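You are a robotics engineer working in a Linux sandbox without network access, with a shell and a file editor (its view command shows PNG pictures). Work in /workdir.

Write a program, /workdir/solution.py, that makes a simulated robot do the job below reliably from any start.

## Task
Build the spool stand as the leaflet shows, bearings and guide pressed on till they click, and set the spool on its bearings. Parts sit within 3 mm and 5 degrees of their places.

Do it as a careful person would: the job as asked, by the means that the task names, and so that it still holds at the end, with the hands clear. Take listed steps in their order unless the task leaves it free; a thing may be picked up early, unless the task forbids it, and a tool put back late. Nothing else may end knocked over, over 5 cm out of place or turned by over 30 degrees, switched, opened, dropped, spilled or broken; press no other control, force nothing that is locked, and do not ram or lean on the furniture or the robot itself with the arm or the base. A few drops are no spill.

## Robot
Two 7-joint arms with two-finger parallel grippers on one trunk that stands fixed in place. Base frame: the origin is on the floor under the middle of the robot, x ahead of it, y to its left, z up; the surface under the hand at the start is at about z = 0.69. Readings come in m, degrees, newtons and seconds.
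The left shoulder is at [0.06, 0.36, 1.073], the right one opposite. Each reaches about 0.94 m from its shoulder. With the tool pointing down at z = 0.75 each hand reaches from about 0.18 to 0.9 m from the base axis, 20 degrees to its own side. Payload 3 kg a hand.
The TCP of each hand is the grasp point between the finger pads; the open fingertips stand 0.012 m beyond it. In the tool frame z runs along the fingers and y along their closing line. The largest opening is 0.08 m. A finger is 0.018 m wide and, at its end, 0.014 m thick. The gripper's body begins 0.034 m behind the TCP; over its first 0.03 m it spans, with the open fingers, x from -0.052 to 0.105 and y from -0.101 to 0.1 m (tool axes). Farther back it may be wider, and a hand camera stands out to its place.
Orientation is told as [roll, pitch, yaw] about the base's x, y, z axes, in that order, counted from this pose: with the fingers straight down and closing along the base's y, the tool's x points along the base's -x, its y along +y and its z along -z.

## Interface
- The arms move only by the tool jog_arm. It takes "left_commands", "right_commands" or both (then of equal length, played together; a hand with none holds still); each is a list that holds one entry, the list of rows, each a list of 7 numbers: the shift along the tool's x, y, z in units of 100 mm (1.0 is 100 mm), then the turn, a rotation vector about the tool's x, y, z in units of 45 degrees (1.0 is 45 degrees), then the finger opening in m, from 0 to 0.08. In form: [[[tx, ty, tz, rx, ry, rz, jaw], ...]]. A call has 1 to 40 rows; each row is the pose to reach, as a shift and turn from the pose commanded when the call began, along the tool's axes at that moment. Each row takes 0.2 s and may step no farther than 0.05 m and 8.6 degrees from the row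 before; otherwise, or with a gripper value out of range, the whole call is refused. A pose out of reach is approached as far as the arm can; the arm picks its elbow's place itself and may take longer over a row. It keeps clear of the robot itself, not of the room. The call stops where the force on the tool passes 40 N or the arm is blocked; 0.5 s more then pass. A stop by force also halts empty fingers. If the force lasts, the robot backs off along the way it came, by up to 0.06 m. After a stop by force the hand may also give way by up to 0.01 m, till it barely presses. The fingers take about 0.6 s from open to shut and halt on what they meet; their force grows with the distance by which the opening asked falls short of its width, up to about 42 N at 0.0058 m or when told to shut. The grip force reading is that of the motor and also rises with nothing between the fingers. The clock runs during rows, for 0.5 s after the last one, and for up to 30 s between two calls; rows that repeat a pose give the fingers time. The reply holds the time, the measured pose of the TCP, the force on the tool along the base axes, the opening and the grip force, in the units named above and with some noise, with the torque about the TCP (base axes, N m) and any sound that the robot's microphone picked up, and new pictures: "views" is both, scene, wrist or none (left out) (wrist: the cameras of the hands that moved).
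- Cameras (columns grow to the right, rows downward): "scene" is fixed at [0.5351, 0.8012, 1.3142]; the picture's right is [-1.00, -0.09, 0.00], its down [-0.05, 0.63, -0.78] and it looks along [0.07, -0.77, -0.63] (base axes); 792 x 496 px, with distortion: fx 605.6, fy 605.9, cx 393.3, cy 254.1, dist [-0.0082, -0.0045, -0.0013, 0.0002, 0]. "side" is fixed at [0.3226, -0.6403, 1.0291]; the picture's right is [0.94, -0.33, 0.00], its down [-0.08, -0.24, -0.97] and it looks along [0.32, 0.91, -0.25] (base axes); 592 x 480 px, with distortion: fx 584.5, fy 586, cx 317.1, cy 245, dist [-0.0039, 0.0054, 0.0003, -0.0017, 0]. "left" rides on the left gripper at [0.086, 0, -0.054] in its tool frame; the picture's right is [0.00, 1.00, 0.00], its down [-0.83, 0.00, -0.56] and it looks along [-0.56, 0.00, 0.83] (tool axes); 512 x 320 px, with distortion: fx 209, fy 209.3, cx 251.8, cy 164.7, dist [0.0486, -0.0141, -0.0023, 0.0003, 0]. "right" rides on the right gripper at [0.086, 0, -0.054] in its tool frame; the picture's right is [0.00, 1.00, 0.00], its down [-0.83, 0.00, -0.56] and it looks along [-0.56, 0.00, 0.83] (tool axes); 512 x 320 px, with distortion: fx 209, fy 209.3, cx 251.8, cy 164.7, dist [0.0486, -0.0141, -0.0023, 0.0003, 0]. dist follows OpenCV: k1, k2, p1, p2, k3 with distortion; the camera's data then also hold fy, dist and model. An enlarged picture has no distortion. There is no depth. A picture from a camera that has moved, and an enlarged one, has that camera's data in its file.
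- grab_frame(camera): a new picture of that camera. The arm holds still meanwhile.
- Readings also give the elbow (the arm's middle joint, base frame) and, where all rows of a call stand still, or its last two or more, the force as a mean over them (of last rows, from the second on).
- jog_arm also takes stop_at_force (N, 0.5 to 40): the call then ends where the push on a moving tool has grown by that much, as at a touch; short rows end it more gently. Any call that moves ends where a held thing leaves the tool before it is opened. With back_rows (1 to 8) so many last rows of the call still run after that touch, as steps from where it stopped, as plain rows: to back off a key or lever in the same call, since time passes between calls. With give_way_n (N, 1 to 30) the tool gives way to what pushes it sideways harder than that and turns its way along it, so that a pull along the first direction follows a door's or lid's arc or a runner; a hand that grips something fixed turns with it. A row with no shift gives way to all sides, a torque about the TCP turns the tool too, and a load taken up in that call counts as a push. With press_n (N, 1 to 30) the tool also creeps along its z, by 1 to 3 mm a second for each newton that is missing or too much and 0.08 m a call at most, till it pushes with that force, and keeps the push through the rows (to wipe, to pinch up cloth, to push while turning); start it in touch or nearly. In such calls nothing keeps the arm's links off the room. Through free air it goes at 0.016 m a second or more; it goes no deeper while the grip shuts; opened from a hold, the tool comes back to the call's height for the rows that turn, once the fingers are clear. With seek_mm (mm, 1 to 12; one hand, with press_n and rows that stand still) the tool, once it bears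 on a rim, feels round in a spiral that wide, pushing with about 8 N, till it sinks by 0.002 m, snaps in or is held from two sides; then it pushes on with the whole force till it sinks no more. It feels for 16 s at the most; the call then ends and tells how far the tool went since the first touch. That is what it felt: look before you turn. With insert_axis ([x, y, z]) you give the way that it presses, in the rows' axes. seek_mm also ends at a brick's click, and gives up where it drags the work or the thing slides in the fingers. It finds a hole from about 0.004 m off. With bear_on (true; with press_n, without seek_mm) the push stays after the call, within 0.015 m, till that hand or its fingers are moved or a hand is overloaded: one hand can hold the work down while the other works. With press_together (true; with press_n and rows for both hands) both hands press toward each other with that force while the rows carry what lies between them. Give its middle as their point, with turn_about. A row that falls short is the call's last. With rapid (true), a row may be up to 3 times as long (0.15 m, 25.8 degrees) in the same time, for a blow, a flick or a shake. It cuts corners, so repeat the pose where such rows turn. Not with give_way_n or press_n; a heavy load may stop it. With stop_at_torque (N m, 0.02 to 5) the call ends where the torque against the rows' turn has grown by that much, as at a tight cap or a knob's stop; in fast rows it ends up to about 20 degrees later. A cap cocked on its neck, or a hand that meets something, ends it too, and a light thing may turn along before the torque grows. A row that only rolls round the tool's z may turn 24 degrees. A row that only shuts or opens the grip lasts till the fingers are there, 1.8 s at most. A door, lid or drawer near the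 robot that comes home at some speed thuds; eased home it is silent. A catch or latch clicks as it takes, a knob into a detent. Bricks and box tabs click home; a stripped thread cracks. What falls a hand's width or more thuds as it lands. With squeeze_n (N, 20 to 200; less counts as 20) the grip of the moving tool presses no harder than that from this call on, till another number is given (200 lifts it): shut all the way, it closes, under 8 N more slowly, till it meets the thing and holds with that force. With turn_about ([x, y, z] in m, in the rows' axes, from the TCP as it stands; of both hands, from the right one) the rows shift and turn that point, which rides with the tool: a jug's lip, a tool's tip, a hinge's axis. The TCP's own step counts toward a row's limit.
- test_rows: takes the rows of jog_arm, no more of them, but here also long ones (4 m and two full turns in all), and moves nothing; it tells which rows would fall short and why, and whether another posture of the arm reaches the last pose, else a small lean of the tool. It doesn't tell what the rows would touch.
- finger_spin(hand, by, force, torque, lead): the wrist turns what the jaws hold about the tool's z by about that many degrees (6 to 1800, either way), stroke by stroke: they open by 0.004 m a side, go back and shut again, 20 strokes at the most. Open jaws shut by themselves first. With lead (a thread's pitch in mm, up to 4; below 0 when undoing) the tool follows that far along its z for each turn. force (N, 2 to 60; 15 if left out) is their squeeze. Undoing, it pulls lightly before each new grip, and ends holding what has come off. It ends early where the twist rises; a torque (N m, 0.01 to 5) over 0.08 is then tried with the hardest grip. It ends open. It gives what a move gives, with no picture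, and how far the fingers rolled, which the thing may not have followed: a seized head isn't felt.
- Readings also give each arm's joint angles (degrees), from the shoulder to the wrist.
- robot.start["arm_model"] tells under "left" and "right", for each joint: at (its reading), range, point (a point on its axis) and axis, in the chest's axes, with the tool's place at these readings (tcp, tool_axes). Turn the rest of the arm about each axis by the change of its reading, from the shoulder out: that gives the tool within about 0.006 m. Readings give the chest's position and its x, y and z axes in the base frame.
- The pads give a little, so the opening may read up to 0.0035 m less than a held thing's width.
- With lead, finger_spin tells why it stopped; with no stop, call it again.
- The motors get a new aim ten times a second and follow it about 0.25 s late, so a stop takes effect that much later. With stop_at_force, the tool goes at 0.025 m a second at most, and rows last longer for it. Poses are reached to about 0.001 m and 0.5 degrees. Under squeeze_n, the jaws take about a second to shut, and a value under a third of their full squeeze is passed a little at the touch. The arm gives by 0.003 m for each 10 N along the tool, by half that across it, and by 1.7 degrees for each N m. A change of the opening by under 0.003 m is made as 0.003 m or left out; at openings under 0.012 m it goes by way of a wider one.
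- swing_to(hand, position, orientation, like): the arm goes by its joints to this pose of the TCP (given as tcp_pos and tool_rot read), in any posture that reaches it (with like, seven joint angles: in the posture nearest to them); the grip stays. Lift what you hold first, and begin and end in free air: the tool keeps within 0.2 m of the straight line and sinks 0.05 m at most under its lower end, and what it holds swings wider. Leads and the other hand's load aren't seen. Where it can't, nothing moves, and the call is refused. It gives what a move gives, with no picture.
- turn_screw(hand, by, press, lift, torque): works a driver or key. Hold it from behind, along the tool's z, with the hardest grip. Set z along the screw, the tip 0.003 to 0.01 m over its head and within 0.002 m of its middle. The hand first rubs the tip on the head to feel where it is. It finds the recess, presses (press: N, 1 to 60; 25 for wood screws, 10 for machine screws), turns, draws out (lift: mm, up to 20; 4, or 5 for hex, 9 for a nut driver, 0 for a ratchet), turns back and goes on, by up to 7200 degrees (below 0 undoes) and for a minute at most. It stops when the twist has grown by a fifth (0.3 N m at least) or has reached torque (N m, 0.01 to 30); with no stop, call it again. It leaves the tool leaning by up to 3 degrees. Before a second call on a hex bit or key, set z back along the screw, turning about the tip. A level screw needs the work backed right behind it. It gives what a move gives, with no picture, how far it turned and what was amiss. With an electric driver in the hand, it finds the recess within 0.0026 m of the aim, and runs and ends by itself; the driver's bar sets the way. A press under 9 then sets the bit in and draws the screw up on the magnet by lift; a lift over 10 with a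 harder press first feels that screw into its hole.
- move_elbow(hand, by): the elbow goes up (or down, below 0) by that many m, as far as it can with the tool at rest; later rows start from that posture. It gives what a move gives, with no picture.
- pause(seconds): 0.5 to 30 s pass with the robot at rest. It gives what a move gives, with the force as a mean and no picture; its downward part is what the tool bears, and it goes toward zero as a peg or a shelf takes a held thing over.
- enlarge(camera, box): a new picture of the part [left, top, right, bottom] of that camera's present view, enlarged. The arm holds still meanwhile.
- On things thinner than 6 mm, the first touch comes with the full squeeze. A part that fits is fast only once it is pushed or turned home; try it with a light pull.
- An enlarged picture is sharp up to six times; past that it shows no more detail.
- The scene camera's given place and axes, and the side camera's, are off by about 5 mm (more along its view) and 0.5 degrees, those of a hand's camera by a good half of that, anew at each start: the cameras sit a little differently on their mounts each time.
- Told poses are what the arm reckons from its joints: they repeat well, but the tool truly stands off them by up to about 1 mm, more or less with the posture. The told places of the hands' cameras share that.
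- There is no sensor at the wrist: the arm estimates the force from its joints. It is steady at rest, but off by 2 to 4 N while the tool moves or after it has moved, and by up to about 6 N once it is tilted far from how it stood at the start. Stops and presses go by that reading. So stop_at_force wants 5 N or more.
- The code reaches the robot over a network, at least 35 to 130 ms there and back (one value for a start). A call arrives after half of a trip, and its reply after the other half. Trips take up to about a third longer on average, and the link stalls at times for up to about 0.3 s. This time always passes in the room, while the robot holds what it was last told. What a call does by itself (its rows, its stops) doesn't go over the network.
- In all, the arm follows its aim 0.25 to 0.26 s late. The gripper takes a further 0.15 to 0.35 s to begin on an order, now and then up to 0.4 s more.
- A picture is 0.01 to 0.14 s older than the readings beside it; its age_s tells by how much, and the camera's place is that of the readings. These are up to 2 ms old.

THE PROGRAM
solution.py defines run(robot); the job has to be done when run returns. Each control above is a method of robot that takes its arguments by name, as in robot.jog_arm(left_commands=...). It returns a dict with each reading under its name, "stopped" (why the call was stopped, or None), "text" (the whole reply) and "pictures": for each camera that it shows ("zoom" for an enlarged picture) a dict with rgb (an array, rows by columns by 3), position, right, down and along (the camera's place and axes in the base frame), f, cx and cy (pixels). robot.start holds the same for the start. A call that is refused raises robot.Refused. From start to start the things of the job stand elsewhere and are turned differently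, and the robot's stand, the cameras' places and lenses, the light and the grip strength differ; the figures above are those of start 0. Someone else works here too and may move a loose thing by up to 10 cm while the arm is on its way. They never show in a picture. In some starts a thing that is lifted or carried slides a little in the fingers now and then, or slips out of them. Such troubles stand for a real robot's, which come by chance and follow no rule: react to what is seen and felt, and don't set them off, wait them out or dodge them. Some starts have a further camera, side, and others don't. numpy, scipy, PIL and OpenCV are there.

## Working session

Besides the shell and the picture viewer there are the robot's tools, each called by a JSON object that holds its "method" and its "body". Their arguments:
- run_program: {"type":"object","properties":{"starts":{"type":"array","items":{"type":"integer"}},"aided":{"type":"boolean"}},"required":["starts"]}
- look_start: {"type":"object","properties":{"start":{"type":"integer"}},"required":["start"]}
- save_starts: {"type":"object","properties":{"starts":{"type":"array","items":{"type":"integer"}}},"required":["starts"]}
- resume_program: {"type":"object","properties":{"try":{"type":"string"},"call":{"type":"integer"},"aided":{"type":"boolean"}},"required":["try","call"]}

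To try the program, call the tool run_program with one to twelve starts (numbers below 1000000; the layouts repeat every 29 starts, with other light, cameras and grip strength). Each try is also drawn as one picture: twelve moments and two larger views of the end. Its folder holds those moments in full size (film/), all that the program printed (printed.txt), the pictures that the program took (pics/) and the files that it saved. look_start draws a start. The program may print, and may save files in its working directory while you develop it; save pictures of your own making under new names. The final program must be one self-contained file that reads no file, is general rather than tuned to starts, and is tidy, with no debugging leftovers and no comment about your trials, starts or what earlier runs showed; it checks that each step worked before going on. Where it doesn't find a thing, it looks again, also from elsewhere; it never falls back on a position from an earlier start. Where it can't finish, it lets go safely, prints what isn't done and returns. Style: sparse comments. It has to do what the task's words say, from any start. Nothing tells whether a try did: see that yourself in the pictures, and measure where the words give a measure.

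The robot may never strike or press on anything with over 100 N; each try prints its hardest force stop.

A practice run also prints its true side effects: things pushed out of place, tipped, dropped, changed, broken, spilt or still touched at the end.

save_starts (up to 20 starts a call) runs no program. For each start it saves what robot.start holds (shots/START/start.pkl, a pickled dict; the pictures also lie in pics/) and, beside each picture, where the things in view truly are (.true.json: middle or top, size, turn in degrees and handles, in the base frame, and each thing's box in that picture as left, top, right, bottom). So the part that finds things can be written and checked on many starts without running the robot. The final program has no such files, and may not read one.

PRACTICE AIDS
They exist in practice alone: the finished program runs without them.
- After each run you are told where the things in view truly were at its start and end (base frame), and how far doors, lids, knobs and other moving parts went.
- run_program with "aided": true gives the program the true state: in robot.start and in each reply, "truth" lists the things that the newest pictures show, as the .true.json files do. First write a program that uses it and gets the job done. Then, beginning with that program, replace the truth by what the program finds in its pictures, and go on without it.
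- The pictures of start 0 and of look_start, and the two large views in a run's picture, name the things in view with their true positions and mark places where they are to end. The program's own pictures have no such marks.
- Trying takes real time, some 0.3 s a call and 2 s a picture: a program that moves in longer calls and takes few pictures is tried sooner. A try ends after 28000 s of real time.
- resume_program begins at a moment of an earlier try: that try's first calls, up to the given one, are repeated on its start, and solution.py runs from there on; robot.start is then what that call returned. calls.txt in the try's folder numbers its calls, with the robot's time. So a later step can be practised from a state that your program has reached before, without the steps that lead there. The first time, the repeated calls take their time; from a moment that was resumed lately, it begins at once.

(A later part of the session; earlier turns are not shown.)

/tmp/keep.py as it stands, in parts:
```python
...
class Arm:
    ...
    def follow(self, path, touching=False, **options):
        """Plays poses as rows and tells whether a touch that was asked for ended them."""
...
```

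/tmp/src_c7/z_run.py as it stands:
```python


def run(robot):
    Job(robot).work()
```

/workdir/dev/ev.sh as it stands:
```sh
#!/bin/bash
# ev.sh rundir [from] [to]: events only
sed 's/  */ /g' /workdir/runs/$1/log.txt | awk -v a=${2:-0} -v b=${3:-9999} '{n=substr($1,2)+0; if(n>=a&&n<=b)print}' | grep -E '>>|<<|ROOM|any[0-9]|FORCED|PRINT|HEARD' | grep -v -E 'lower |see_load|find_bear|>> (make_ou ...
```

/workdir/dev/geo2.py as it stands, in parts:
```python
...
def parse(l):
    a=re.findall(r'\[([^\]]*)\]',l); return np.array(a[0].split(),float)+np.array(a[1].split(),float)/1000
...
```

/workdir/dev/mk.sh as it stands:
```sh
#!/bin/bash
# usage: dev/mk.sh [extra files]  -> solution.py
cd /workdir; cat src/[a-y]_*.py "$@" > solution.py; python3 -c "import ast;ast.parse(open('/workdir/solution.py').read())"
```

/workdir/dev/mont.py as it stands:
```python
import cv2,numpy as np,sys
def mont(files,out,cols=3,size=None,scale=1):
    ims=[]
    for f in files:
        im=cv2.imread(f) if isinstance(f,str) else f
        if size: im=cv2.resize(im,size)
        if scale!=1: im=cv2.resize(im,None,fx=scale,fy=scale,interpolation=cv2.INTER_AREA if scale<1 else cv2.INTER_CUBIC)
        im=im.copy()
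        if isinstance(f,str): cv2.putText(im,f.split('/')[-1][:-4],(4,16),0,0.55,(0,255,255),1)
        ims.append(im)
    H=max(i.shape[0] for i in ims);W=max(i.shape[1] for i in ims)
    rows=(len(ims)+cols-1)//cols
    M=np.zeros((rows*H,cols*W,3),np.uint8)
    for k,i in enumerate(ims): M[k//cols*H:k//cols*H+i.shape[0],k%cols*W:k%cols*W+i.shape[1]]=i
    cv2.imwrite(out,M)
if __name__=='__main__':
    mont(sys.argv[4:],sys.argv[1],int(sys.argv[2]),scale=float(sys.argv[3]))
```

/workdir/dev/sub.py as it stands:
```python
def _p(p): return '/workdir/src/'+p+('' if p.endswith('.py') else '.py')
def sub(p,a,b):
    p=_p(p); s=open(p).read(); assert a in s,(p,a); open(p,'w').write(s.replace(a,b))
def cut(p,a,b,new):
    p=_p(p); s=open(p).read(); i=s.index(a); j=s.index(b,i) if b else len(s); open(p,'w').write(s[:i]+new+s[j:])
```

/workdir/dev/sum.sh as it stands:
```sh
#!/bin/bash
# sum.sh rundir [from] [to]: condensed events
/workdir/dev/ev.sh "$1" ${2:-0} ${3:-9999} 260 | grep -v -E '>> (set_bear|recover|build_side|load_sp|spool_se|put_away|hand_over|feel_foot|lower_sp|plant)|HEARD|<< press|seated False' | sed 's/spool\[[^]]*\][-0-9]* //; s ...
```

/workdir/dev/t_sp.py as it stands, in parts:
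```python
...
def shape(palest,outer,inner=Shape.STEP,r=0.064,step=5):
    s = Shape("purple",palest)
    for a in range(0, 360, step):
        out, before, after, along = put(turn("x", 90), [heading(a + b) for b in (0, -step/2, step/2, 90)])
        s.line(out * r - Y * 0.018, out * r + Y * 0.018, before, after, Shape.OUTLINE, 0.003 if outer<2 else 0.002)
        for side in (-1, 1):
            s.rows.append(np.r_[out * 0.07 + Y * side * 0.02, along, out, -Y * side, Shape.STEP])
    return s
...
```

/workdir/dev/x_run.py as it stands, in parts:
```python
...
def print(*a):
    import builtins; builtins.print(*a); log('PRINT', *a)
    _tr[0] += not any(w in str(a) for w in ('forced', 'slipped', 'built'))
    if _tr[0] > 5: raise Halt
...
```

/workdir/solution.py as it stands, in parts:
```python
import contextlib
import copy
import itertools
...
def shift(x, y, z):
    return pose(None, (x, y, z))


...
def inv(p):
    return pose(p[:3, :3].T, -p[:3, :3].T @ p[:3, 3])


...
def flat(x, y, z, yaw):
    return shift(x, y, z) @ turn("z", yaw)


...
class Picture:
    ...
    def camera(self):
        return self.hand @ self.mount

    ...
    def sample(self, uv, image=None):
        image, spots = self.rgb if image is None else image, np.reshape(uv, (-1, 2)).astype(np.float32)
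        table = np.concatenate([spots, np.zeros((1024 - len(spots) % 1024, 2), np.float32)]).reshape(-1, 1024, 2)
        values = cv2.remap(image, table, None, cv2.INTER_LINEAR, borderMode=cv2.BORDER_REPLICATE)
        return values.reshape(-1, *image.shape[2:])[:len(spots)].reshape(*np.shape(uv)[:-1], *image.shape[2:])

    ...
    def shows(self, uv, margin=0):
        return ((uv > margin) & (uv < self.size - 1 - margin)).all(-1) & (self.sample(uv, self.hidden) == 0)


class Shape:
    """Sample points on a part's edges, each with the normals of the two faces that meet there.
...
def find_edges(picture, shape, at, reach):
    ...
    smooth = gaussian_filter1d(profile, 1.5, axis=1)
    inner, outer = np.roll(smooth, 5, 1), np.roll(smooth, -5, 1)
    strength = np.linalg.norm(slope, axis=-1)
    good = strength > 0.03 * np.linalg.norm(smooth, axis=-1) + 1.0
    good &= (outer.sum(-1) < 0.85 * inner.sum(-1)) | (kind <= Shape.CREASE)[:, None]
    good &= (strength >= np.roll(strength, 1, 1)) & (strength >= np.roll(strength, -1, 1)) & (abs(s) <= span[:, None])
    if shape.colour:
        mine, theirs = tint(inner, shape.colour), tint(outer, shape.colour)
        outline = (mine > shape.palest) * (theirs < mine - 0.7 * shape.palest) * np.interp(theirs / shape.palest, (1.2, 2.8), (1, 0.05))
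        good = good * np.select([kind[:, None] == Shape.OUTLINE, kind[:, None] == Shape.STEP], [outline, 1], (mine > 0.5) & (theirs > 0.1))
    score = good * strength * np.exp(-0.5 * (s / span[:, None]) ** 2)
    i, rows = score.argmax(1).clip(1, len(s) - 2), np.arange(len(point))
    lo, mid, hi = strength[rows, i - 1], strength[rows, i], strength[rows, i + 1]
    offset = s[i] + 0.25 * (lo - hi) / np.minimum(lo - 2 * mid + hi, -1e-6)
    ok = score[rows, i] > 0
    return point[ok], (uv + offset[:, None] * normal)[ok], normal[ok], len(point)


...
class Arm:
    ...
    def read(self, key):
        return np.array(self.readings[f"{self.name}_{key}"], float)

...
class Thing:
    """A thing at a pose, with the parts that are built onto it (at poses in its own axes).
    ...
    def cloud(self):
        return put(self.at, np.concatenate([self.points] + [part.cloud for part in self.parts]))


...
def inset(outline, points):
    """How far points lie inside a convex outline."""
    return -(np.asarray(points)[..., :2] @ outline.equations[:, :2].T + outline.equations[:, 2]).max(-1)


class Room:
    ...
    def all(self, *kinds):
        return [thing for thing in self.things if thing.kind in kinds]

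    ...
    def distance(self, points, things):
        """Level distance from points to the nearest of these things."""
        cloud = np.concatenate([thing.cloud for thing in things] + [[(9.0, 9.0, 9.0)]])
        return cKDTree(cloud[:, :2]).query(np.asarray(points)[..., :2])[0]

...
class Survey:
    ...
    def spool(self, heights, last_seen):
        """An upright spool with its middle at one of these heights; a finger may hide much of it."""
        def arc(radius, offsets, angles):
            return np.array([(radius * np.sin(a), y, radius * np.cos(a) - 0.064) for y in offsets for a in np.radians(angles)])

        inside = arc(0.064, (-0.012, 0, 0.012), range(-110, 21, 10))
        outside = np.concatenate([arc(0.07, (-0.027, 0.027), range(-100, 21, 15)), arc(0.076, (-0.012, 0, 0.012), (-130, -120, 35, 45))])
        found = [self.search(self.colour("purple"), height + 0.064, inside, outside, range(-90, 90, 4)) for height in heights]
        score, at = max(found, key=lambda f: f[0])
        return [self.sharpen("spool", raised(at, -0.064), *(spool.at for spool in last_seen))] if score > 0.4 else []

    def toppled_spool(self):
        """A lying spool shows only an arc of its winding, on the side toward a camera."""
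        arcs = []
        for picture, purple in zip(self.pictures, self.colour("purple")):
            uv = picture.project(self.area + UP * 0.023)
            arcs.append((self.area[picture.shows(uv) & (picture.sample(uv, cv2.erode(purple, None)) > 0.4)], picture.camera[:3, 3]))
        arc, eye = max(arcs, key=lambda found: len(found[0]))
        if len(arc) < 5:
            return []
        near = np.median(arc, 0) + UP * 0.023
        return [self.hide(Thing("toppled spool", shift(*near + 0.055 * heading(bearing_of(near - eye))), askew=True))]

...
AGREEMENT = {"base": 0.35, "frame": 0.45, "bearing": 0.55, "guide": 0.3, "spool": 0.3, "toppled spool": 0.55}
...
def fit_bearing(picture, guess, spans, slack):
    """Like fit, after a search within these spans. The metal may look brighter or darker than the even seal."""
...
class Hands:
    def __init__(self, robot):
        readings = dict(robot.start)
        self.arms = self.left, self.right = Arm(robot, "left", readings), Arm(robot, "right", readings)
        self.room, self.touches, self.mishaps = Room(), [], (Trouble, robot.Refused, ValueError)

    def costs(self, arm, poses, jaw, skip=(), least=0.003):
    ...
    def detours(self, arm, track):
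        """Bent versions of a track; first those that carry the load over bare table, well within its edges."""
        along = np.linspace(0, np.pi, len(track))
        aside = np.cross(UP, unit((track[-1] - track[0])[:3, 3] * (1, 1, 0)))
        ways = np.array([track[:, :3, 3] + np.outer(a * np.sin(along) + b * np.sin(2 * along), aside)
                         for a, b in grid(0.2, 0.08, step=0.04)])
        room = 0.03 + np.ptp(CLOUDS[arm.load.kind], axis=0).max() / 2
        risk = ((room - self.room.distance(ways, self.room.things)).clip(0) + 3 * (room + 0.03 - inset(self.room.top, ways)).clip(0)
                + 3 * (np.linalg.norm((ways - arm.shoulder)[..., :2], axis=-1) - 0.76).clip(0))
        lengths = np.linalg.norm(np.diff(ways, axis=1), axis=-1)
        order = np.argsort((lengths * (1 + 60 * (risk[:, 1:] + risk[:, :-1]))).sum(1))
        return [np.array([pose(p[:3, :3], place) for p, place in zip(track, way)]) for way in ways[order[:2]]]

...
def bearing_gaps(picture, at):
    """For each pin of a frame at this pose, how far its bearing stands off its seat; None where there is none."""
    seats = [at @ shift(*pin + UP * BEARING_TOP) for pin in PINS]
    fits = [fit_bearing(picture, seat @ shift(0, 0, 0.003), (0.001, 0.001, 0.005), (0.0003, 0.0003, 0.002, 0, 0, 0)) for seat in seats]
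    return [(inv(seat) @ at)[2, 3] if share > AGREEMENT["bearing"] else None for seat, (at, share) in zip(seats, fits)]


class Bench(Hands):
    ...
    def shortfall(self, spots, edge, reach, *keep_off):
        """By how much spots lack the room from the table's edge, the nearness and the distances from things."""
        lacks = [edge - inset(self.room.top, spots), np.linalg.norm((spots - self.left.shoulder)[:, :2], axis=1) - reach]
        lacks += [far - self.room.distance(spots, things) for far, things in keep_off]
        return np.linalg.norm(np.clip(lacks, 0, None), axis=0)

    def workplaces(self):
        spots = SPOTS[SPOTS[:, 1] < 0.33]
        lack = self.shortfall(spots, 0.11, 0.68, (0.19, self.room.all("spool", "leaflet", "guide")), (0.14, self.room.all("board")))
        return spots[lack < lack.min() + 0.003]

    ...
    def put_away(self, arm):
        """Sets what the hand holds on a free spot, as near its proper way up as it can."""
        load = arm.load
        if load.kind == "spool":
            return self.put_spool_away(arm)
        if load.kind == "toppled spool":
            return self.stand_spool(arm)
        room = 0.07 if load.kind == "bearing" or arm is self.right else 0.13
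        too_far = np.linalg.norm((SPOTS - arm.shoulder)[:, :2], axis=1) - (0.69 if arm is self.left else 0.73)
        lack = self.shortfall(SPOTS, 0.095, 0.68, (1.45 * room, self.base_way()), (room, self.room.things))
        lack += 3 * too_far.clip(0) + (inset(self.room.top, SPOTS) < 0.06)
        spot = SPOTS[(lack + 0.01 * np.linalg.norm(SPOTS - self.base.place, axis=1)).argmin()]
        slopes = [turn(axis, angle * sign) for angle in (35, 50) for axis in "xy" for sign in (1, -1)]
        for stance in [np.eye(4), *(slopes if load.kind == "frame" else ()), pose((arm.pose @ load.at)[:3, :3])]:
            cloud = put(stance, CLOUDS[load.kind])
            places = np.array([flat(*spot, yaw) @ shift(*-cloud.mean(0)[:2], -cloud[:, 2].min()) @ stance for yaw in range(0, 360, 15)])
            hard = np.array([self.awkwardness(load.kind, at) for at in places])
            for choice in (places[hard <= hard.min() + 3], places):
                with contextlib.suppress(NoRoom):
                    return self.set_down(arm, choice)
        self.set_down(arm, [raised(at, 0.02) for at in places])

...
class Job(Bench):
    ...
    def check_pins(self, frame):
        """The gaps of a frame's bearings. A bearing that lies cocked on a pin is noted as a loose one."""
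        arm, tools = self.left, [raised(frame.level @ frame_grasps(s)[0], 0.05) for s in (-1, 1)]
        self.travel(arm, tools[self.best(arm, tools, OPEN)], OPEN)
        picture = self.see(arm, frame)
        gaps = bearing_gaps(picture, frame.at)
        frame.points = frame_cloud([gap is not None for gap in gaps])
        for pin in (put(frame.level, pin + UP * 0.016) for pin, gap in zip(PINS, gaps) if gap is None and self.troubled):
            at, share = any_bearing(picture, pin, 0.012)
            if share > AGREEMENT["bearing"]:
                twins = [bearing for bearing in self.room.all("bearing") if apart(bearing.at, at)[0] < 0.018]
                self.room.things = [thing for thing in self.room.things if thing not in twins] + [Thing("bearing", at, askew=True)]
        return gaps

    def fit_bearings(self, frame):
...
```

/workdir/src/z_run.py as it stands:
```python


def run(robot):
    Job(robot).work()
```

```bash
cd /workdir; grep -l -E "(base|guide|spool) is not where|no loose bearing" runs/05[5-9]_*/printed.txt runs/06[0-4]_*/printed.txt runs/070_*/printed.txt | while read f; do echo "== $f"; cut -c1-100 $f | head -8; done; for r in 103 107 110 111; do echo == $r; dev/sum.sh 070_start$r | grep -E 'ROOM|PRINT' | head -5; done
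```

```text
== runs/060_start72/printed.txt
the spool: the spool is not where it was
The stand is built and carries the spool.
== runs/060_start75/printed.txt
the first frame: the frame slipped out of the left hand
the second frame: no loose bearing is to be had
the spool: the spool has slid out to the fingertips
The stand is built and carries the spool.
== runs/062_start78/printed.txt
the guide: the guide is not where it was
== runs/063_start90/printed.txt
the first frame: the base is not where it was
The stand is built and carries the spool.
== 103
[19] ROOM base[733 44 706]22 frame[611 312 694]114 frame[699 248 694]-80 guide[580 -53 690]83 next table[ 504 -196 690]0
[33] PRINT the first frame: the frame is not where it was
[85] ROOM base[733 43 706]22 frame[605 545 692]-165 frame[641 252 694]-81 guide[575 -50 694]-97 next table[ 504 -196 690]0
[114] ROOM base[772 271 706]32 frame[578 666 694]-60 frame[604 544 694]-165 guide[575 -50 694]-101 next table[ 504 -196 690]0
[129] ROOM base[690 313 706]22 frame[580 667 694]-60 frame[604 544 694]-165 guide[575 -49 694]-95 next table[ 504 -196 690]0
== 107
[17] ROOM base[698 26 706]23 frame[581 337 694]-94 frame[629 177 694]-43 guide[ 529 -153 694]-90 next table[ 452 -216 690]0
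[53] ROOM base[636 183 706]34 frame[523 399 694]-90 frame[708 413 694]-0 guide[ 527 -153 694]-87 next table[ 452 -216 690]0
[55] PRINT the first frame: the frame is not where it was
[102] ROOM base[637 183 706]34 frame[509 329 694]-90 frame[711 415 692]-1 guide[ 528 -153 694]-87 next table[ 452 -216 690]0
[110] PRINT the first frame: the frame slipped out of the left hand
== 110
[17] ROOM base[756 142 706]161 frame[626 354 694]95 frame[739 308 694]-145 guide[566 -46 694]-89 next table[ 500 -196 690]0
[56] ROOM base[713 261 706]161 frame[621 695 694]-105 frame[738 515 694]105 guide[566 -47 694]-89 next table[ 500 -196 690]0
[153] PRINT the second frame: the frame is not where it was
[201] ROOM base[711 261 706]161 frame[576 741 691]-104 guide[566 -46 694]-91 next table[ 500 -196 690]0
[349] PRINT The stand is built and carries the spool.
== 111
[17] ROOM base[813 97 706]-104 frame[670 323 694]66 frame[800 297 694]94 guide[601 -39 694]-91 next table[ 548 -148 690]0
[20] PRINT the first frame: the frame is not where it was
[71] ROOM base[813 97 706]-104 frame[642 264 694]65 frame[802 298 694]94 guide[601 -39 694]-91 next table[ 548 -148 690]0
[114] ROOM base[670 315 706]-96 frame[642 756 694]105 frame[722 595 694]105 guide[601 -39 694]-95 next table[ 548 -148 690]0
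[361] PRINT The stand is built and carries the spool.
```

```bash
cd /workdir; python3 - <<'EOF'
import json,glob,collections
d=collections.defaultdict(set)
for f in glob.glob('shots/*/pics/*.true.json')+glob.glob('shots/*/*.true.json'):
    j=json.load(open(f)); L=j if isinstance(j,list) else j.get('things',j.get('truth',[]))
    for t in L:
        c=t.get('centre') or t.get('middle') or t.get('top')
        d[t['name']].add(tuple(round(v,2) for v in c))
for k,v in d.items():
    import numpy as np; a=np.array(list(v)); print(k,len(v),a.min(0),a.max(0))
EOF
python3 dev/mont.py /tmp/m.jpg 2 1 runs/070_start111/film/*0[3-4]*.png 2>/dev/null; ls runs/070_start111/film
```

```text
stand base 29 [ 0.69 -0.1   0.7 ] [0.82 0.2  0.7 ]
side frame 56 [0.5  0.09 0.7 ] [0.82 0.37 0.7 ]
sample spool 28 [ 0.65 -0.29  0.77] [ 0.86 -0.01  0.77]
ball bearing 106 [ 0.52 -0.19  0.7 ] [0.68 0.19 0.7 ]
filament guide 27 [ 0.52 -0.24  0.73] [ 0.69 -0.02  0.73]
peg board 27 [ 0.52 -0.14  0.7 ] [0.68 0.08 0.7 ]
spool cradle 28 [ 0.65 -0.29  0.7 ] [ 0.86 -0.01  0.7 ]
roller 6 [ 0.77 -0.59  0.75] [ 0.82 -0.49  0.75]
leaflet 1 [0.96 0.06 0.82] [0.96 0.06 0.82]
00_0s.png
01_24s.png
02_64s.png
03_98s.png
04_148s.png
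05_187s.png
06_269s.png
07_334s.png
08_481s.png
09_604s.png
10_791s.png
11_852s.png
```

View /workdir/runs/070_start102/film.png

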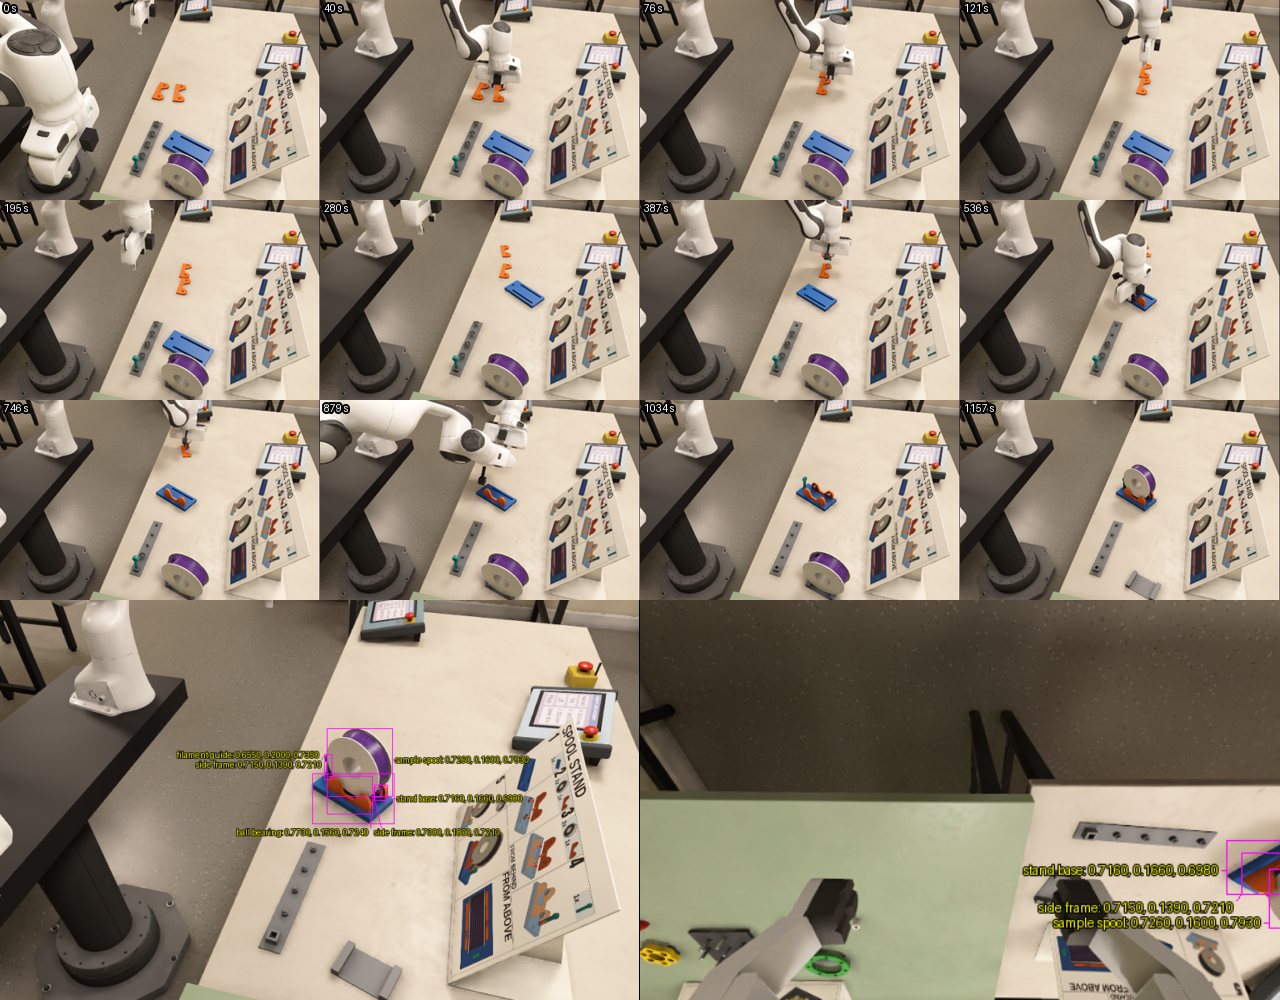

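```bash
cd /workdir/dev; cat > e1.py <<'EOF'
from sub import *
sub('f_hands',"""        self.room, self.touches, self.mishaps = Room(), [], (Trouble, robot.Refused, ValueError)
""","""        self.room, self.touches = Room(), []
        self.mishaps = (Trouble, robot.Refused, ValueError, LookupError, RuntimeError, cv2.error)
""")
sub('a_geom','import contextlib\n','''"""Builds the spool stand as its leaflet shows and sets the spool on its bearings.

The hands' cameras find each part by fitting its edges. The base is towed to where the left hand can work on it. Each
frame gets its bearings lying down, is turned upright between the two hands and set in its slot; the guide and the spool
follow. A step that fails is tried again after a fresh look round."""
import contextlib
''')
EOF
python3 e1.py; cd ..; dev/mk.sh src/z_run.py; python3 - <<'EOF'
import ast,re,collections
s=open('/workdir/solution.py').read(); t=ast.parse(s)
uses=collections.Counter(); defs=[]
for n in ast.walk(t):
    if isinstance(n,ast.Name) and isinstance(n.ctx,ast.Load): uses[n.id]+=1
    if isinstance(n,ast.Attribute) and isinstance(n.ctx,ast.Load): uses[n.attr]+=1
    if isinstance(n,(ast.FunctionDef,ast.ClassDef)): defs.append(n.name)
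    if isinstance(n,ast.Name) and isinstance(n.ctx,ast.Store): defs.append(n.id)
    if isinstance(n,ast.Attribute) and isinstance(n.ctx,ast.Store): defs.append(n.attr)
    if isinstance(n,ast.alias): defs.append(n.asname or n.name)
print('unused',sorted({d for d in defs if not uses[d]}))
for f in ast.walk(t):
    if isinstance(f,ast.FunctionDef):
        loads={n.id for n in ast.walk(f) if isinstance(n,ast.Name) and isinstance(n.ctx,ast.Load)}
        st={n.id for n in ast.walk(f) if isinstance(n,ast.Name) and isinstance(n.ctx,ast.Store)}|{a.arg for a in f.args.args}
        u=st-loads-{'_','self'}
        if u: print(f.name,u)
print(len(s.splitlines()),max(map(len,s.splitlines())),sum(len(l)>130 for l in s.splitlines()))
print([l for l in s.splitlines() if 'print(' in l or 'open(' in l or 'truth' in l])
print([l.strip() for l in s.splitlines() if '#' in l])
EOF
awk 'length>130{print FILENAME": "FNR": "length}' src/*.py; head -22 solution.py
```

```text
unused ['_', 'run']
1932 139 9
['def footprint(outline, gap):', '        score, at = self.search(self.colour("blue"), 0.009, *footprint(BASE_OUTLINE, 0.012), range(0, 180, 5), 3)', '        found, marks = [], footprint(FRAME_OUTLINE - (0, 0.01), 0.009)', '        marks = footprint(box(-0.128, 0.128, -0.02, 0.02), 0.008)', '                print(f"{name}: {why}")', '        print("Not done: " + ", ".join(name for name, _ in steps) if steps else "The stand is built and carries the spool.")']
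['# ---------------------------------------------------------------- poses (4 x 4)', '# ---------------------------------------------------------------- pictures and edge fitting', '# ---------------------------------------------------------------- the parts', "# Base: origin in the middle of its top, x toward the guide's socket.", '# Frame: origin in the middle of its foot, half-way through the plate; y to the lobes, z along the pins.', '# Bearing: origin in the middle of its upper face. Guide: origin at its foot, x through the eye.', '# Spool: origin in its middle, y along its axis; z along it once it has toppled.', '# ---------------------------------------------------------------- one arm', '# ---------------------------------------------------------------- what the hands have to keep off', 'SAG = 0.008  # allowance for a load that slides down in the fingers', '# ---------------------------------------------------------------- the overview', "# Farther back, the next table's leaflet blends with the top; the near part shows the true edge.", '# ---------------------------------------------------------------- looking, reaching, picking, pressing', '# ---------------------------------------------------------------- towing the base, which is too wide to grip', '# ---------------------------------------------------------------- finding the things and getting them ready', '# ---------------------------------------------------------------- the job']
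src/b_vision.py: 133: 136
src/b_vision.py: 134: 139
src/e_survey.py: 89: 137
src/e_survey.py: 99: 132
src/f_hands.py: 103: 132
src/h_job.py: 53: 135
src/h_job.py: 196: 132
src/h_job.py: 260: 136
src/h_job.py: 451: 131
"""Builds the spool stand as its leaflet shows and sets the spool on its bearings.

The hands' cameras find each part by fitting its edges. The base is towed to where the left hand can work on it. Each
frame gets its bearings lying down, is turned upright between the two hands and set in its slot; the guide and the spool
follow. A step that fails is tried again after a fresh look round."""
import contextlib
import copy
import itertools

import cv2
import numpy as np
from scipy.ndimage import gaussian_filter1d
from scipy.spatial import ConvexHull, cKDTree
from scipy.spatial.transform import Rotation

MM, TABLE = 0.001, 0.69
X, Y, UP = np.eye(3)


class Trouble(Exception):
    """A step did not work; the caller may look again and retry."""
```

```bash
cd /workdir/dev; cat > e1.py <<'EOF'
from sub import *
sub('b_vision',"""        outline = (mine > shape.palest) * (theirs < mine - 0.7 * shape.palest) * np.interp(theirs / shape.palest, (1.2, 2.8), (1, 0.05))
        good = good * np.select([kind[:, None] == Shape.OUTLINE, kind[:, None] == Shape.STEP], [outline, 1], (mine > 0.5) & (theirs > 0.1))
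""","""        outline = (mine > shape.palest) & (theirs < mine - 0.7 * shape.palest)
        outline = outline * np.interp(theirs / shape.palest, (1.2, 2.8), (1, 0.05))
        within = (mine > 0.5) & (theirs > 0.1)
        good = good * np.select([kind[:, None] == Shape.OUTLINE, kind[:, None] == Shape.STEP], [outline, 1], within)
""")
sub('e_survey',"""        outside = np.concatenate([arc(0.07, (-0.027, 0.027), range(-100, 21, 15)), arc(0.076, (-0.012, 0, 0.012), (-130, -120, 35, 45))])
""","""        outside = np.concatenate([arc(0.07, (-0.027, 0.027), range(-100, 21, 15)),
                                  arc(0.076, (-0.012, 0, 0.012), (-130, -120, 35, 45))])
""")
sub('e_survey',"""            arcs.append((self.area[picture.shows(uv) & (picture.sample(uv, cv2.erode(purple, None)) > 0.4)], picture.camera[:3, 3]))
""","""            winding = picture.shows(uv) & (picture.sample(uv, cv2.erode(purple, None)) > 0.4)
            arcs.append((self.area[winding], picture.camera[:3, 3]))
""")
sub('f_hands',"""        risk = ((room - self.room.distance(ways, self.room.things)).clip(0) + 3 * (room + 0.03 - inset(self.room.top, ways)).clip(0)
""","""        risk = ((room - self.room.distance(ways, self.room.things)).clip(0)
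                + 3 * (room + 0.03 - inset(self.room.top, ways)).clip(0)
""")
sub('h_job',"""    fits = [fit_bearing(picture, seat @ shift(0, 0, 0.003), (0.001, 0.001, 0.005), (0.0003, 0.0003, 0.002, 0, 0, 0)) for seat in seats]
    return [(inv(seat) @ at)[2, 3] if share > AGREEMENT["bearing"] else None for seat, (at, share) in zip(seats, fits)]
""","""    spans, slack = (0.001, 0.001, 0.005), (0.0003, 0.0003, 0.002, 0, 0, 0)
    fits = [fit_bearing(picture, seat @ shift(0, 0, 0.003), spans, slack) for seat in seats]
    return [(inv(seat) @ at)[2, 3] if share > AGREEMENT["bearing"] else None for seat, (at, share) in zip(seats, fits)]
""")
sub('h_job',"""        lack = self.shortfall(spots, 0.11, 0.68, (0.19, self.room.all("spool", "leaflet", "guide")), (0.14, self.room.all("board")))
""","""        tall, low = self.room.all("spool", "leaflet", "guide"), self.room.all("board")
        lack = self.shortfall(spots, 0.11, 0.68, (0.19, tall), (0.14, low))
""")
sub('h_job',"""            places = np.array([flat(*spot, yaw) @ shift(*-cloud.mean(0)[:2], -cloud[:, 2].min()) @ stance for yaw in range(0, 360, 15)])
""","""            resting = shift(*-cloud.mean(0)[:2], -cloud[:, 2].min()) @ stance
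            places = np.array([flat(*spot, yaw) @ resting for yaw in range(0, 360, 15)])
""")
sub('h_job',"""                self.room.things = [thing for thing in self.room.things if thing not in twins] + [Thing("bearing", at, askew=True)]
""","""                self.room.things = [thing for thing in self.room.things if thing not in twins]
                self.room.things.append(Thing("bearing", at, askew=True))
""")
EOF
python3 e1.py; ./mk.sh; OMP_NUM_THREADS=1 python3 dry.py - 0 5 20; cd ..; dev/mk.sh src/z_run.py; awk 'length>130' solution.py | wc -l; cp solution.py /tmp/final_v1.py; md5sum solution.py
```

```text
5 0  ok aside aside tow tow 17s
20 0  ok aside aside tow 19s
0
218cd2643a87077d7e1cb0c05895b82a  solution.py
```

{"method": "run_program", "body": {"starts": [113,114,115,116,117,118,119,120,121,122,123,124]}}

```text
start 113: the program ran to its end; ended at 1367 s after 540 calls; force stops 0; side effects: none; picture: runs/071_start113/film.png
truly, at the start (base frame, m): stand base middle [0.804, 0.016, 0.698], turned -100.0 degrees; side frame middle [0.681, 0.137, 0.699], turned -117.0 degrees; side frame middle [0.767, 0.309, 0.699], turned 102.0 degrees; sample spool middle [0.819, -0.149, 0.766], turned 19.0 degrees; ball bearing middle [0.674, 0.02, 0.705], turned -86.0 degrees; ball bearing middle [0.677, -0.033, 0.705], turned -86.0 degrees; ball bearing middle [0.68, -0.086, 0.705], turned -86.0 degrees; ball bearing middle [0.684, -0.139, 0.705], turned -86.0 degrees; filament guide middle [0.687, -0.192, 0.733], turned -86.0 degrees; peg board middle [0.68, -0.086, 0.699], turned -86.0 degrees; spool cradle middle [0.819, -0.149, 0.698], turned 19.0 degrees
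truly, at the end (base frame, m): stand base middle [0.737, 0.289, 0.698], turned -105.0 degrees; side frame middle [0.717, 0.307, 0.721], turned 75.0 degrees; side frame middle [0.762, 0.295, 0.721], turned -105.0 degrees; sample spool middle [0.74, 0.301, 0.793], turned -110.0 degrees; ball bearing middle [0.769, 0.337, 0.724], turned 75.0 degrees; ball bearing middle [0.748, 0.256, 0.724], turned 75.0 degrees; ball bearing middle [0.71, 0.265, 0.724], turned 75.0 degrees; ball bearing middle [0.732, 0.347, 0.724], turned 75.0 degrees; filament guide middle [0.719, 0.221, 0.735], turned -105.0 degrees
the first frame: the frame slipped out of the left hand
the first frame: the frame is not where it was
the first frame: the bearing slipped out of the left hand
the guide: the left arm finds no clear way
the guide: the left hand did not get hold of the guide
The stand is built and carries the spool.

start 114: the program ran to its end; ended at 736 s after 306 calls; force stops 0; side effects: none; picture: runs/071_start114/film.png
truly, at the start (base frame, m): stand base middle [0.79, 0.11, 0.698], turned -79.0 degrees; side frame middle [0.684, 0.156, 0.699], turned -91.0 degrees; side frame middle [0.706, 0.312, 0.699], turned -8.0 degrees; sample spool middle [0.84, -0.177, 0.766], turned 25.0 degrees; ball bearing middle [0.682, 0.016, 0.705], turned -93.0 degrees; ball bearing middle [0.678, -0.037, 0.705], turned -93.0 degrees; ball bearing middle [0.675, -0.09, 0.705], turned -93.0 degrees; ball bearing middle [0.672, -0.143, 0.705], turned -93.0 degrees; filament guide middle [0.669, -0.196, 0.733], turned -93.0 degrees; peg board middle [0.675, -0.09, 0.699], turned -93.0 degrees; spool cradle middle [0.84, -0.177, 0.698], turned 25.0 degrees
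truly, at the end (base frame, m): stand base middle [0.723, 0.207, 0.698], turned -80.0 degrees; side frame middle [0.698, 0.215, 0.721], turned 100.0 degrees; side frame middle [0.744, 0.223, 0.721], turned -80.0 degrees; sample spool middle [0.722, 0.219, 0.793], turned 104.0 degrees; ball bearing middle [0.733, 0.264, 0.724], turned -80.0 degrees; ball bearing middle [0.747, 0.181, 0.724], turned -80.0 degrees; ball bearing middle [0.709, 0.174, 0.724], turned 99.0 degrees; ball bearing middle [0.694, 0.257, 0.724], turned 100.0 degrees; filament guide middle [0.735, 0.138, 0.735], turned -81.0 degrees
The stand is built and carries the spool.

start 115: the program ran to its end; ended at 645 s after 273 calls; force stops 0; side effects: none; picture: runs/071_start115/film.png
truly, at the start (base frame, m): stand base middle [0.795, 0.108, 0.698], turned 84.0 degrees; side frame middle [0.576, 0.281, 0.699], turned -93.0 degrees; side frame middle [0.779, 0.284, 0.699], turned -92.0 degrees; sample spool middle [0.747, -0.06, 0.766], turned 6.0 degrees; ball bearing middle [0.598, 0.103, 0.705], turned -83.0 degrees; ball bearing middle [0.605, 0.05, 0.705], turned -83.0 degrees; ball bearing middle [0.611, -0.003, 0.705], turned -83.0 degrees; ball bearing middle [0.618, -0.055, 0.705], turned -83.0 degrees; filament guide middle [0.624, -0.108, 0.733], turned -83.0 degrees; peg board middle [0.611, -0.003, 0.699], turned -83.0 degrees; spool cradle middle [0.747, -0.06, 0.698], turned 6.0 degrees
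truly, at the end (base frame, m): stand base middle [0.674, 0.244, 0.698], turned 92.0 degrees; side frame middle [0.651, 0.231, 0.721], turned 92.0 degrees; side frame middle [0.698, 0.233, 0.721], turned -88.0 degrees; sample spool middle [0.675, 0.232, 0.793], turned -88.0 degrees; ball bearing middle [0.656, 0.189, 0.724], turned 92.0 degrees; ball bearing middle [0.653, 0.273, 0.724], turned 92.0 degrees; ball bearing middle [0.692, 0.275, 0.724], turned -90.0 degrees; ball bearing middle [0.695, 0.191, 0.724], turned -89.0 degrees; filament guide middle [0.671, 0.314, 0.735], turned -88.0 degrees
The stand is built and carries the spool.

start 116: the program ran to its end; ended at 745 s after 309 calls; force stops 0; side effects: none; picture: runs/071_start116/film.png
truly, at the start (base frame, m): stand base middle [0.706, 0.13, 0.698], turned -111.0 degrees; side frame middle [0.541, 0.195, 0.699], turned -16.0 degrees; side frame middle [0.603, 0.361, 0.699], turned 157.0 degrees; sample spool middle [0.668, -0.139, 0.766], turned -11.0 degrees; ball bearing middle [0.527, 0.108, 0.705], turned -82.0 degrees; ball bearing middle [0.534, 0.056, 0.705], turned -82.0 degrees; ball bearing middle [0.541, 0.003, 0.705], turned -82.0 degrees; ball bearing middle [0.548, -0.049, 0.705], turned -82.0 degrees; filament guide middle [0.555, -0.102, 0.733], turned -82.0 degrees; peg board middle [0.541, 0.003, 0.699], turned -82.0 degrees; spool cradle middle [0.668, -0.139, 0.698], turned -11.0 degrees
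truly, at the end (base frame, m): stand base middle [0.583, 0.262, 0.698], turned -103.0 degrees; side frame middle [0.563, 0.279, 0.721], turned 77.0 degrees; side frame middle [0.609, 0.268, 0.721], turned -103.0 degrees; sample spool middle [0.586, 0.273, 0.793], turned 76.0 degrees; ball bearing middle [0.615, 0.31, 0.724], turned 77.0 degrees; ball bearing middle [0.595, 0.228, 0.724], turned 77.0 degrees; ball bearing middle [0.557, 0.237, 0.724], turned 77.0 degrees; ball bearing middle [0.577, 0.319, 0.724], turned 77.0 degrees; filament guide middle [0.567, 0.194, 0.735], turned 77.0 degrees; roller middle [0.765, -0.539, 0.749], turned -90.0 degrees
truly, parts that move: spare teaching panel stop button slides from 0 (shut) to 5 (open) mm: 0 at the start, 0 to 0 on the way, 0 at the end
The stand is built and carries the spool.

start 117: the program ran to its end; ended at 872 s after 365 calls; force stops 0; side effects: none; picture: runs/071_start117/film.png
truly, at the start (base frame, m): stand base middle [0.752, 0.034, 0.698], turned 53.0 degrees; side frame middle [0.581, 0.32, 0.699], turned 69.0 degrees; side frame middle [0.739, 0.278, 0.699], turned 94.0 degrees; sample spool middle [0.763, -0.164, 0.766], turned -19.0 degrees; ball bearing middle [0.555, 0.164, 0.705], turned -86.0 degrees; ball bearing middle [0.558, 0.111, 0.705], turned -86.0 degrees; ball bearing middle [0.561, 0.058, 0.705], turned -86.0 degrees; ball bearing middle [0.565, 0.005, 0.705], turned -86.0 degrees; filament guide middle [0.568, -0.048, 0.733], turned -86.0 degrees; peg board middle [0.561, 0.058, 0.699], turned -86.0 degrees; spool cradle middle [0.763, -0.164, 0.698], turned -19.0 degrees
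truly, at the end (base frame, m): stand base middle [0.71, 0.265, 0.698], turned 61.0 degrees; side frame middle [0.684, 0.267, 0.721], turned 61.0 degrees; side frame middle [0.724, 0.244, 0.721], turned -119.0 degrees; sample spool middle [0.704, 0.256, 0.793], turned 61.0 degrees; ball bearing middle [0.666, 0.228, 0.724], turned -119.0 degrees; ball bearing middle [0.707, 0.302, 0.724], turned -119.0 degrees; ball bearing middle [0.741, 0.283, 0.724], turned 59.0 degrees; ball bearing middle [0.7, 0.209, 0.724], turned 59.0 degrees; filament guide middle [0.744, 0.327, 0.735], turned -120.0 degrees
the first frame: the frame is not where it was
The stand is built and carries the spool.

start 118: the program ran to its end; ended at 869 s after 351 calls; force stops 0; side effects: none; picture: runs/071_start118/film.png
truly, at the start (base frame, m): stand base middle [0.767, -0.094, 0.698], turned 90.0 degrees; side frame middle [0.576, 0.258, 0.699], turned -101.0 degrees; side frame middle [0.79, 0.088, 0.699], turned 58.0 degrees; sample spool middle [0.756, -0.287, 0.766], turned 10.0 degrees; ball bearing middle [0.575, -0.001, 0.705], turned -97.0 degrees; ball bearing middle [0.568, -0.053, 0.705], turned -97.0 degrees; ball bearing middle [0.561, -0.106, 0.705], turned -97.0 degrees; ball bearing middle [0.555, -0.158, 0.705], turned -97.0 degrees; filament guide middle [0.548, -0.211, 0.733], turned -97.0 degrees; spool cradle middle [0.756, -0.287, 0.698], turned 10.0 degrees; peg board middle [0.561, -0.106, 0.699], turned -97.0 degrees
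truly, at the end (base frame, m): stand base middle [0.654, 0.143, 0.698], turned 96.0 degrees; side frame middle [0.632, 0.129, 0.721], turned 96.0 degrees; side frame middle [0.678, 0.134, 0.721], turned -84.0 degrees; sample spool middle [0.654, 0.132, 0.793], turned -83.0 degrees; ball bearing middle [0.64, 0.088, 0.724], turned 95.0 degrees; ball bearing middle [0.631, 0.171, 0.724], turned 95.0 degrees; ball bearing middle [0.669, 0.175, 0.724], turned 91.0 degrees; ball bearing middle [0.678, 0.092, 0.724], turned -28.0 degrees; filament guide middle [0.646, 0.213, 0.735], turned -85.0 degrees
The stand is built and carries the spool.

start 119: the program ran to its end; ended at 1075 s after 441 calls; force stops 0; side effects: none; picture: runs/071_start119/film.png
truly, at the start (base frame, m): stand base middle [0.764, -0.048, 0.698], turned 90.0 degrees; side frame middle [0.575, 0.225, 0.699], turned 25.0 degrees; side frame middle [0.801, 0.201, 0.699], turned 97.0 degrees; sample spool middle [0.749, -0.245, 0.766], turned -7.0 degrees; ball bearing middle [0.575, -0.031, 0.705], turned -83.0 degrees; ball bearing middle [0.581, -0.084, 0.705], turned -83.0 degrees; ball bearing middle [0.588, -0.137, 0.705], turned -83.0 degrees; ball bearing middle [0.594, -0.189, 0.705], turned -83.0 degrees; filament guide middle [0.6, -0.242, 0.733], turned -83.0 degrees; spool cradle middle [0.749, -0.245, 0.698], turned -7.0 degrees; peg board middle [0.588, -0.137, 0.699], turned -83.0 degrees
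truly, at the end (base frame, m): stand base middle [0.67, 0.104, 0.698], turned 89.0 degrees; side frame middle [0.693, 0.091, 0.721], turned -91.0 degrees; side frame middle [0.647, 0.092, 0.721], turned 89.0 degrees; sample spool middle [0.67, 0.091, 0.793], turned -91.0 degrees; ball bearing middle [0.649, 0.05, 0.724], turned -91.0 degrees; ball bearing middle [0.651, 0.134, 0.724], turned -92.0 degrees; ball bearing middle [0.69, 0.133, 0.724], turned -88.0 degrees; ball bearing middle [0.688, 0.049, 0.724], turned -88.0 degrees; filament guide middle [0.672, 0.174, 0.735], turned -90.0 degrees
the first frame: the bearing slipped out of the left hand
the second frame: the frame slipped out of the left hand
The stand is built and carries the spool.

start 120: the program ran to its end; ended at 768 s after 319 calls; force stops 0; side effects: none; picture: runs/071_start120/film.png
truly, at the start (base frame, m): stand base middle [0.772, 0.064, 0.698], turned 122.0 degrees; side frame middle [0.609, 0.289, 0.699], turned -84.0 degrees; side frame middle [0.82, 0.317, 0.699], turned -95.0 degrees; sample spool middle [0.746, -0.136, 0.766], turned -8.0 degrees; ball bearing middle [0.595, 0.149, 0.705], turned -86.0 degrees; ball bearing middle [0.599, 0.096, 0.705], turned -86.0 degrees; ball bearing middle [0.603, 0.043, 0.705], turned -86.0 degrees; ball bearing middle [0.607, -0.01, 0.705], turned -86.0 degrees; filament guide middle [0.61, -0.062, 0.733], turned -86.0 degrees; peg board middle [0.603, 0.043, 0.699], turned -86.0 degrees; spool cradle middle [0.746, -0.136, 0.698], turned -8.0 degrees
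truly, at the end (base frame, m): stand base middle [0.741, 0.31, 0.698], turned 125.0 degrees; side frame middle [0.767, 0.313, 0.721], turned -55.0 degrees; side frame middle [0.729, 0.287, 0.721], turned 125.0 degrees; sample spool middle [0.748, 0.3, 0.793], turned 125.0 degrees; ball bearing middle [0.756, 0.255, 0.724], turned 125.0 degrees; ball bearing middle [0.708, 0.323, 0.724], turned 125.0 degrees; ball bearing middle [0.74, 0.346, 0.724], turned -60.0 degrees; ball bearing middle [0.788, 0.277, 0.724], turned -57.0 degrees; filament guide middle [0.701, 0.368, 0.735], turned -55.0 degrees
The stand is built and carries the spool.

start 121: the program ran to its end; ended at 733 s after 309 calls; force stops 0; side effects: none; picture: runs/071_start121/film.png
truly, at the start (base frame, m): stand base middle [0.816, 0.171, 0.698], turned 132.0 degrees; side frame middle [0.583, 0.298, 0.699], turned 66.0 degrees; side frame middle [0.717, 0.348, 0.699], turned 8.0 degrees; sample spool middle [0.768, -0.08, 0.766], turned 1.0 degrees; ball bearing middle [0.609, 0.132, 0.705], turned -83.0 degrees; ball bearing middle [0.615, 0.08, 0.705], turned -83.0 degrees; ball bearing middle [0.622, 0.027, 0.705], turned -83.0 degrees; ball bearing middle [0.629, -0.025, 0.705], turned -83.0 degrees; filament guide middle [0.636, -0.078, 0.733], turned -83.0 degrees; peg board middle [0.622, 0.027, 0.699], turned -83.0 degrees; spool cradle middle [0.768, -0.08, 0.698], turned 1.0 degrees
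truly, at the end (base frame, m): stand base middle [0.745, 0.3, 0.698], turned 133.0 degrees; side frame middle [0.77, 0.307, 0.721], turned -47.0 degrees; side frame middle [0.736, 0.275, 0.721], turned 133.0 degrees; sample spool middle [0.754, 0.291, 0.793], turned -47.0 degrees; ball bearing middle [0.767, 0.247, 0.724], turned 134.0 degrees; ball bearing middle [0.71, 0.308, 0.724], turned 134.0 degrees; ball bearing middle [0.739, 0.335, 0.724], turned -35.0 degrees; ball bearing middle [0.796, 0.274, 0.724], turned 133.0 degrees; filament guide middle [0.697, 0.351, 0.735], turned -46.0 degrees
The stand is built and carries the spool.

start 122: the program ran to its end; ended at 700 s after 297 calls; force stops 0; side effects: none; picture: runs/071_start122/film.png
truly, at the start (base frame, m): stand base middle [0.711, 0.027, 0.698], turned -171.0 degrees; side frame middle [0.507, 0.163, 0.699], turned -105.0 degrees; side frame middle [0.662, 0.179, 0.699], turned 18.0 degrees; sample spool middle [0.697, -0.184, 0.766], turned -27.0 degrees; ball bearing middle [0.556, 0.021, 0.705], turned -89.0 degrees; ball bearing middle [0.557, -0.032, 0.705], turned -89.0 degrees; ball bearing middle [0.558, -0.085, 0.705], turned -89.0 degrees; ball bearing middle [0.559, -0.138, 0.705], turned -89.0 degrees; filament guide middle [0.56, -0.191, 0.733], turned -89.0 degrees; spool cradle middle [0.697, -0.184, 0.698], turned -27.0 degrees; peg board middle [0.558, -0.085, 0.699], turned -89.0 degrees; roller middle [0.765, -0.639, 0.749], turned -90.0 degrees; leaflet middle [0.92, -0.022, 0.823], turned -90.0 degrees
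truly, at the end (base frame, m): stand base middle [0.637, 0.223, 0.698], turned -145.0 degrees; side frame middle [0.661, 0.211, 0.721], turned -145.0 degrees; side frame middle [0.633, 0.249, 0.721], turned 35.0 degrees; sample spool middle [0.647, 0.23, 0.793], turned 35.0 degrees; ball bearing middle [0.693, 0.238, 0.724], turned -146.0 degrees; ball bearing middle [0.624, 0.19, 0.724], turned -145.0 degrees; ball bearing middle [0.601, 0.222, 0.724], turned 43.0 degrees; ball bearing middle [0.67, 0.27, 0.724], turned 41.0 degrees; filament guide middle [0.58, 0.183, 0.735], turned -145.0 degrees
truly, parts that move: spare teaching panel stop button slides from 0 (shut) to 5 (open) mm: 0 at the start, 0 to 0 on the way, 0 at the end
The stand is built and carries the spool.

start 123: the program ran to its end; ended at 1341 s after 545 calls; force stops 0; side effects: none; picture: runs/071_start123/film.png
truly, at the start (base frame, m): stand base middle [0.772, -0.007, 0.698], turned -68.0 degrees; side frame middle [0.639, 0.234, 0.699], turned -76.0 degrees; side frame middle [0.777, 0.171, 0.699], turned -70.0 degrees; sample spool middle [0.733, -0.226, 0.766], turned -10.0 degrees; ball bearing middle [0.604, 0.066, 0.705], turned -96.0 degrees; ball bearing middle [0.599, 0.013, 0.705], turned -96.0 degrees; ball bearing middle [0.594, -0.04, 0.705], turned -96.0 degrees; ball bearing middle [0.588, -0.092, 0.705], turned -96.0 degrees; filament guide middle [0.583, -0.145, 0.733], turned -96.0 degrees; spool cradle middle [0.733, -0.226, 0.698], turned -10.0 degrees; peg board middle [0.594, -0.04, 0.699], turned -96.0 degrees
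truly, at the end (base frame, m): stand base middle [0.734, 0.274, 0.698], turned -59.0 degrees; side frame middle [0.708, 0.272, 0.721], turned 121.0 degrees; side frame middle [0.748, 0.296, 0.721], turned -59.0 degrees; sample spool middle [0.728, 0.284, 0.793], turned -59.0 degrees; ball bearing middle [0.723, 0.33, 0.724], turned -59.0 degrees; ball bearing middle [0.766, 0.258, 0.724], turned -59.0 degrees; ball bearing middle [0.732, 0.238, 0.724], turned 120.0 degrees; ball bearing middle [0.689, 0.31, 0.724], turned 121.0 degrees; filament guide middle [0.77, 0.214, 0.735], turned -59.0 degrees
truly, parts that move: spare teaching panel stop button slides from 0 (shut) to 5 (open) mm: 0 at the start, 0 to 0 on the way, 0 at the end
the first frame: the frame is not where it was
the first frame: the frame slipped out of the left hand
the second frame: the bearing slipped out of the left hand
The stand is built and carries the spool.

start 124: the program ran to its end; ended at 723 s after 300 calls; force stops 0; side effects: none; picture: runs/071_start124/film.png
truly, at the start (base frame, m): stand base middle [0.796, 0.066, 0.698], turned 139.0 degrees; side frame middle [0.627, 0.285, 0.699], turned 101.0 degrees; side frame middle [0.766, 0.285, 0.699], turned 90.0 degrees; sample spool middle [0.807, -0.09, 0.766], turned -22.0 degrees; ball bearing middle [0.663, 0.053, 0.705], turned -102.0 degrees; ball bearing middle [0.652, 0.001, 0.705], turned -102.0 degrees; ball bearing middle [0.641, -0.051, 0.705], turned -102.0 degrees; ball bearing middle [0.63, -0.103, 0.705], turned -102.0 degrees; filament guide middle [0.619, -0.155, 0.733], turned -102.0 degrees; peg board middle [0.641, -0.051, 0.699], turned -102.0 degrees; spool cradle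 middle [0.807, -0.09, 0.698], turned -22.0 degrees
truly, at the end (base frame, m): stand base middle [0.731, 0.277, 0.698], turned 139.0 degrees; side frame middle [0.725, 0.251, 0.721], turned 139.0 degrees; side frame middle [0.755, 0.287, 0.721], turned -41.0 degrees; sample spool middle [0.74, 0.269, 0.793], turned -41.0 degrees; ball bearing middle [0.759, 0.227, 0.724], turned -41.0 degrees; ball bearing middle [0.695, 0.282, 0.724], turned -41.0 degrees; ball bearing middle [0.721, 0.312, 0.724], turned 139.0 degrees; ball bearing middle [0.784, 0.257, 0.724], turned 139.0 degrees; filament guide middle [0.678, 0.322, 0.735], turned -41.0 degrees
The stand is built and carries the spool.
```

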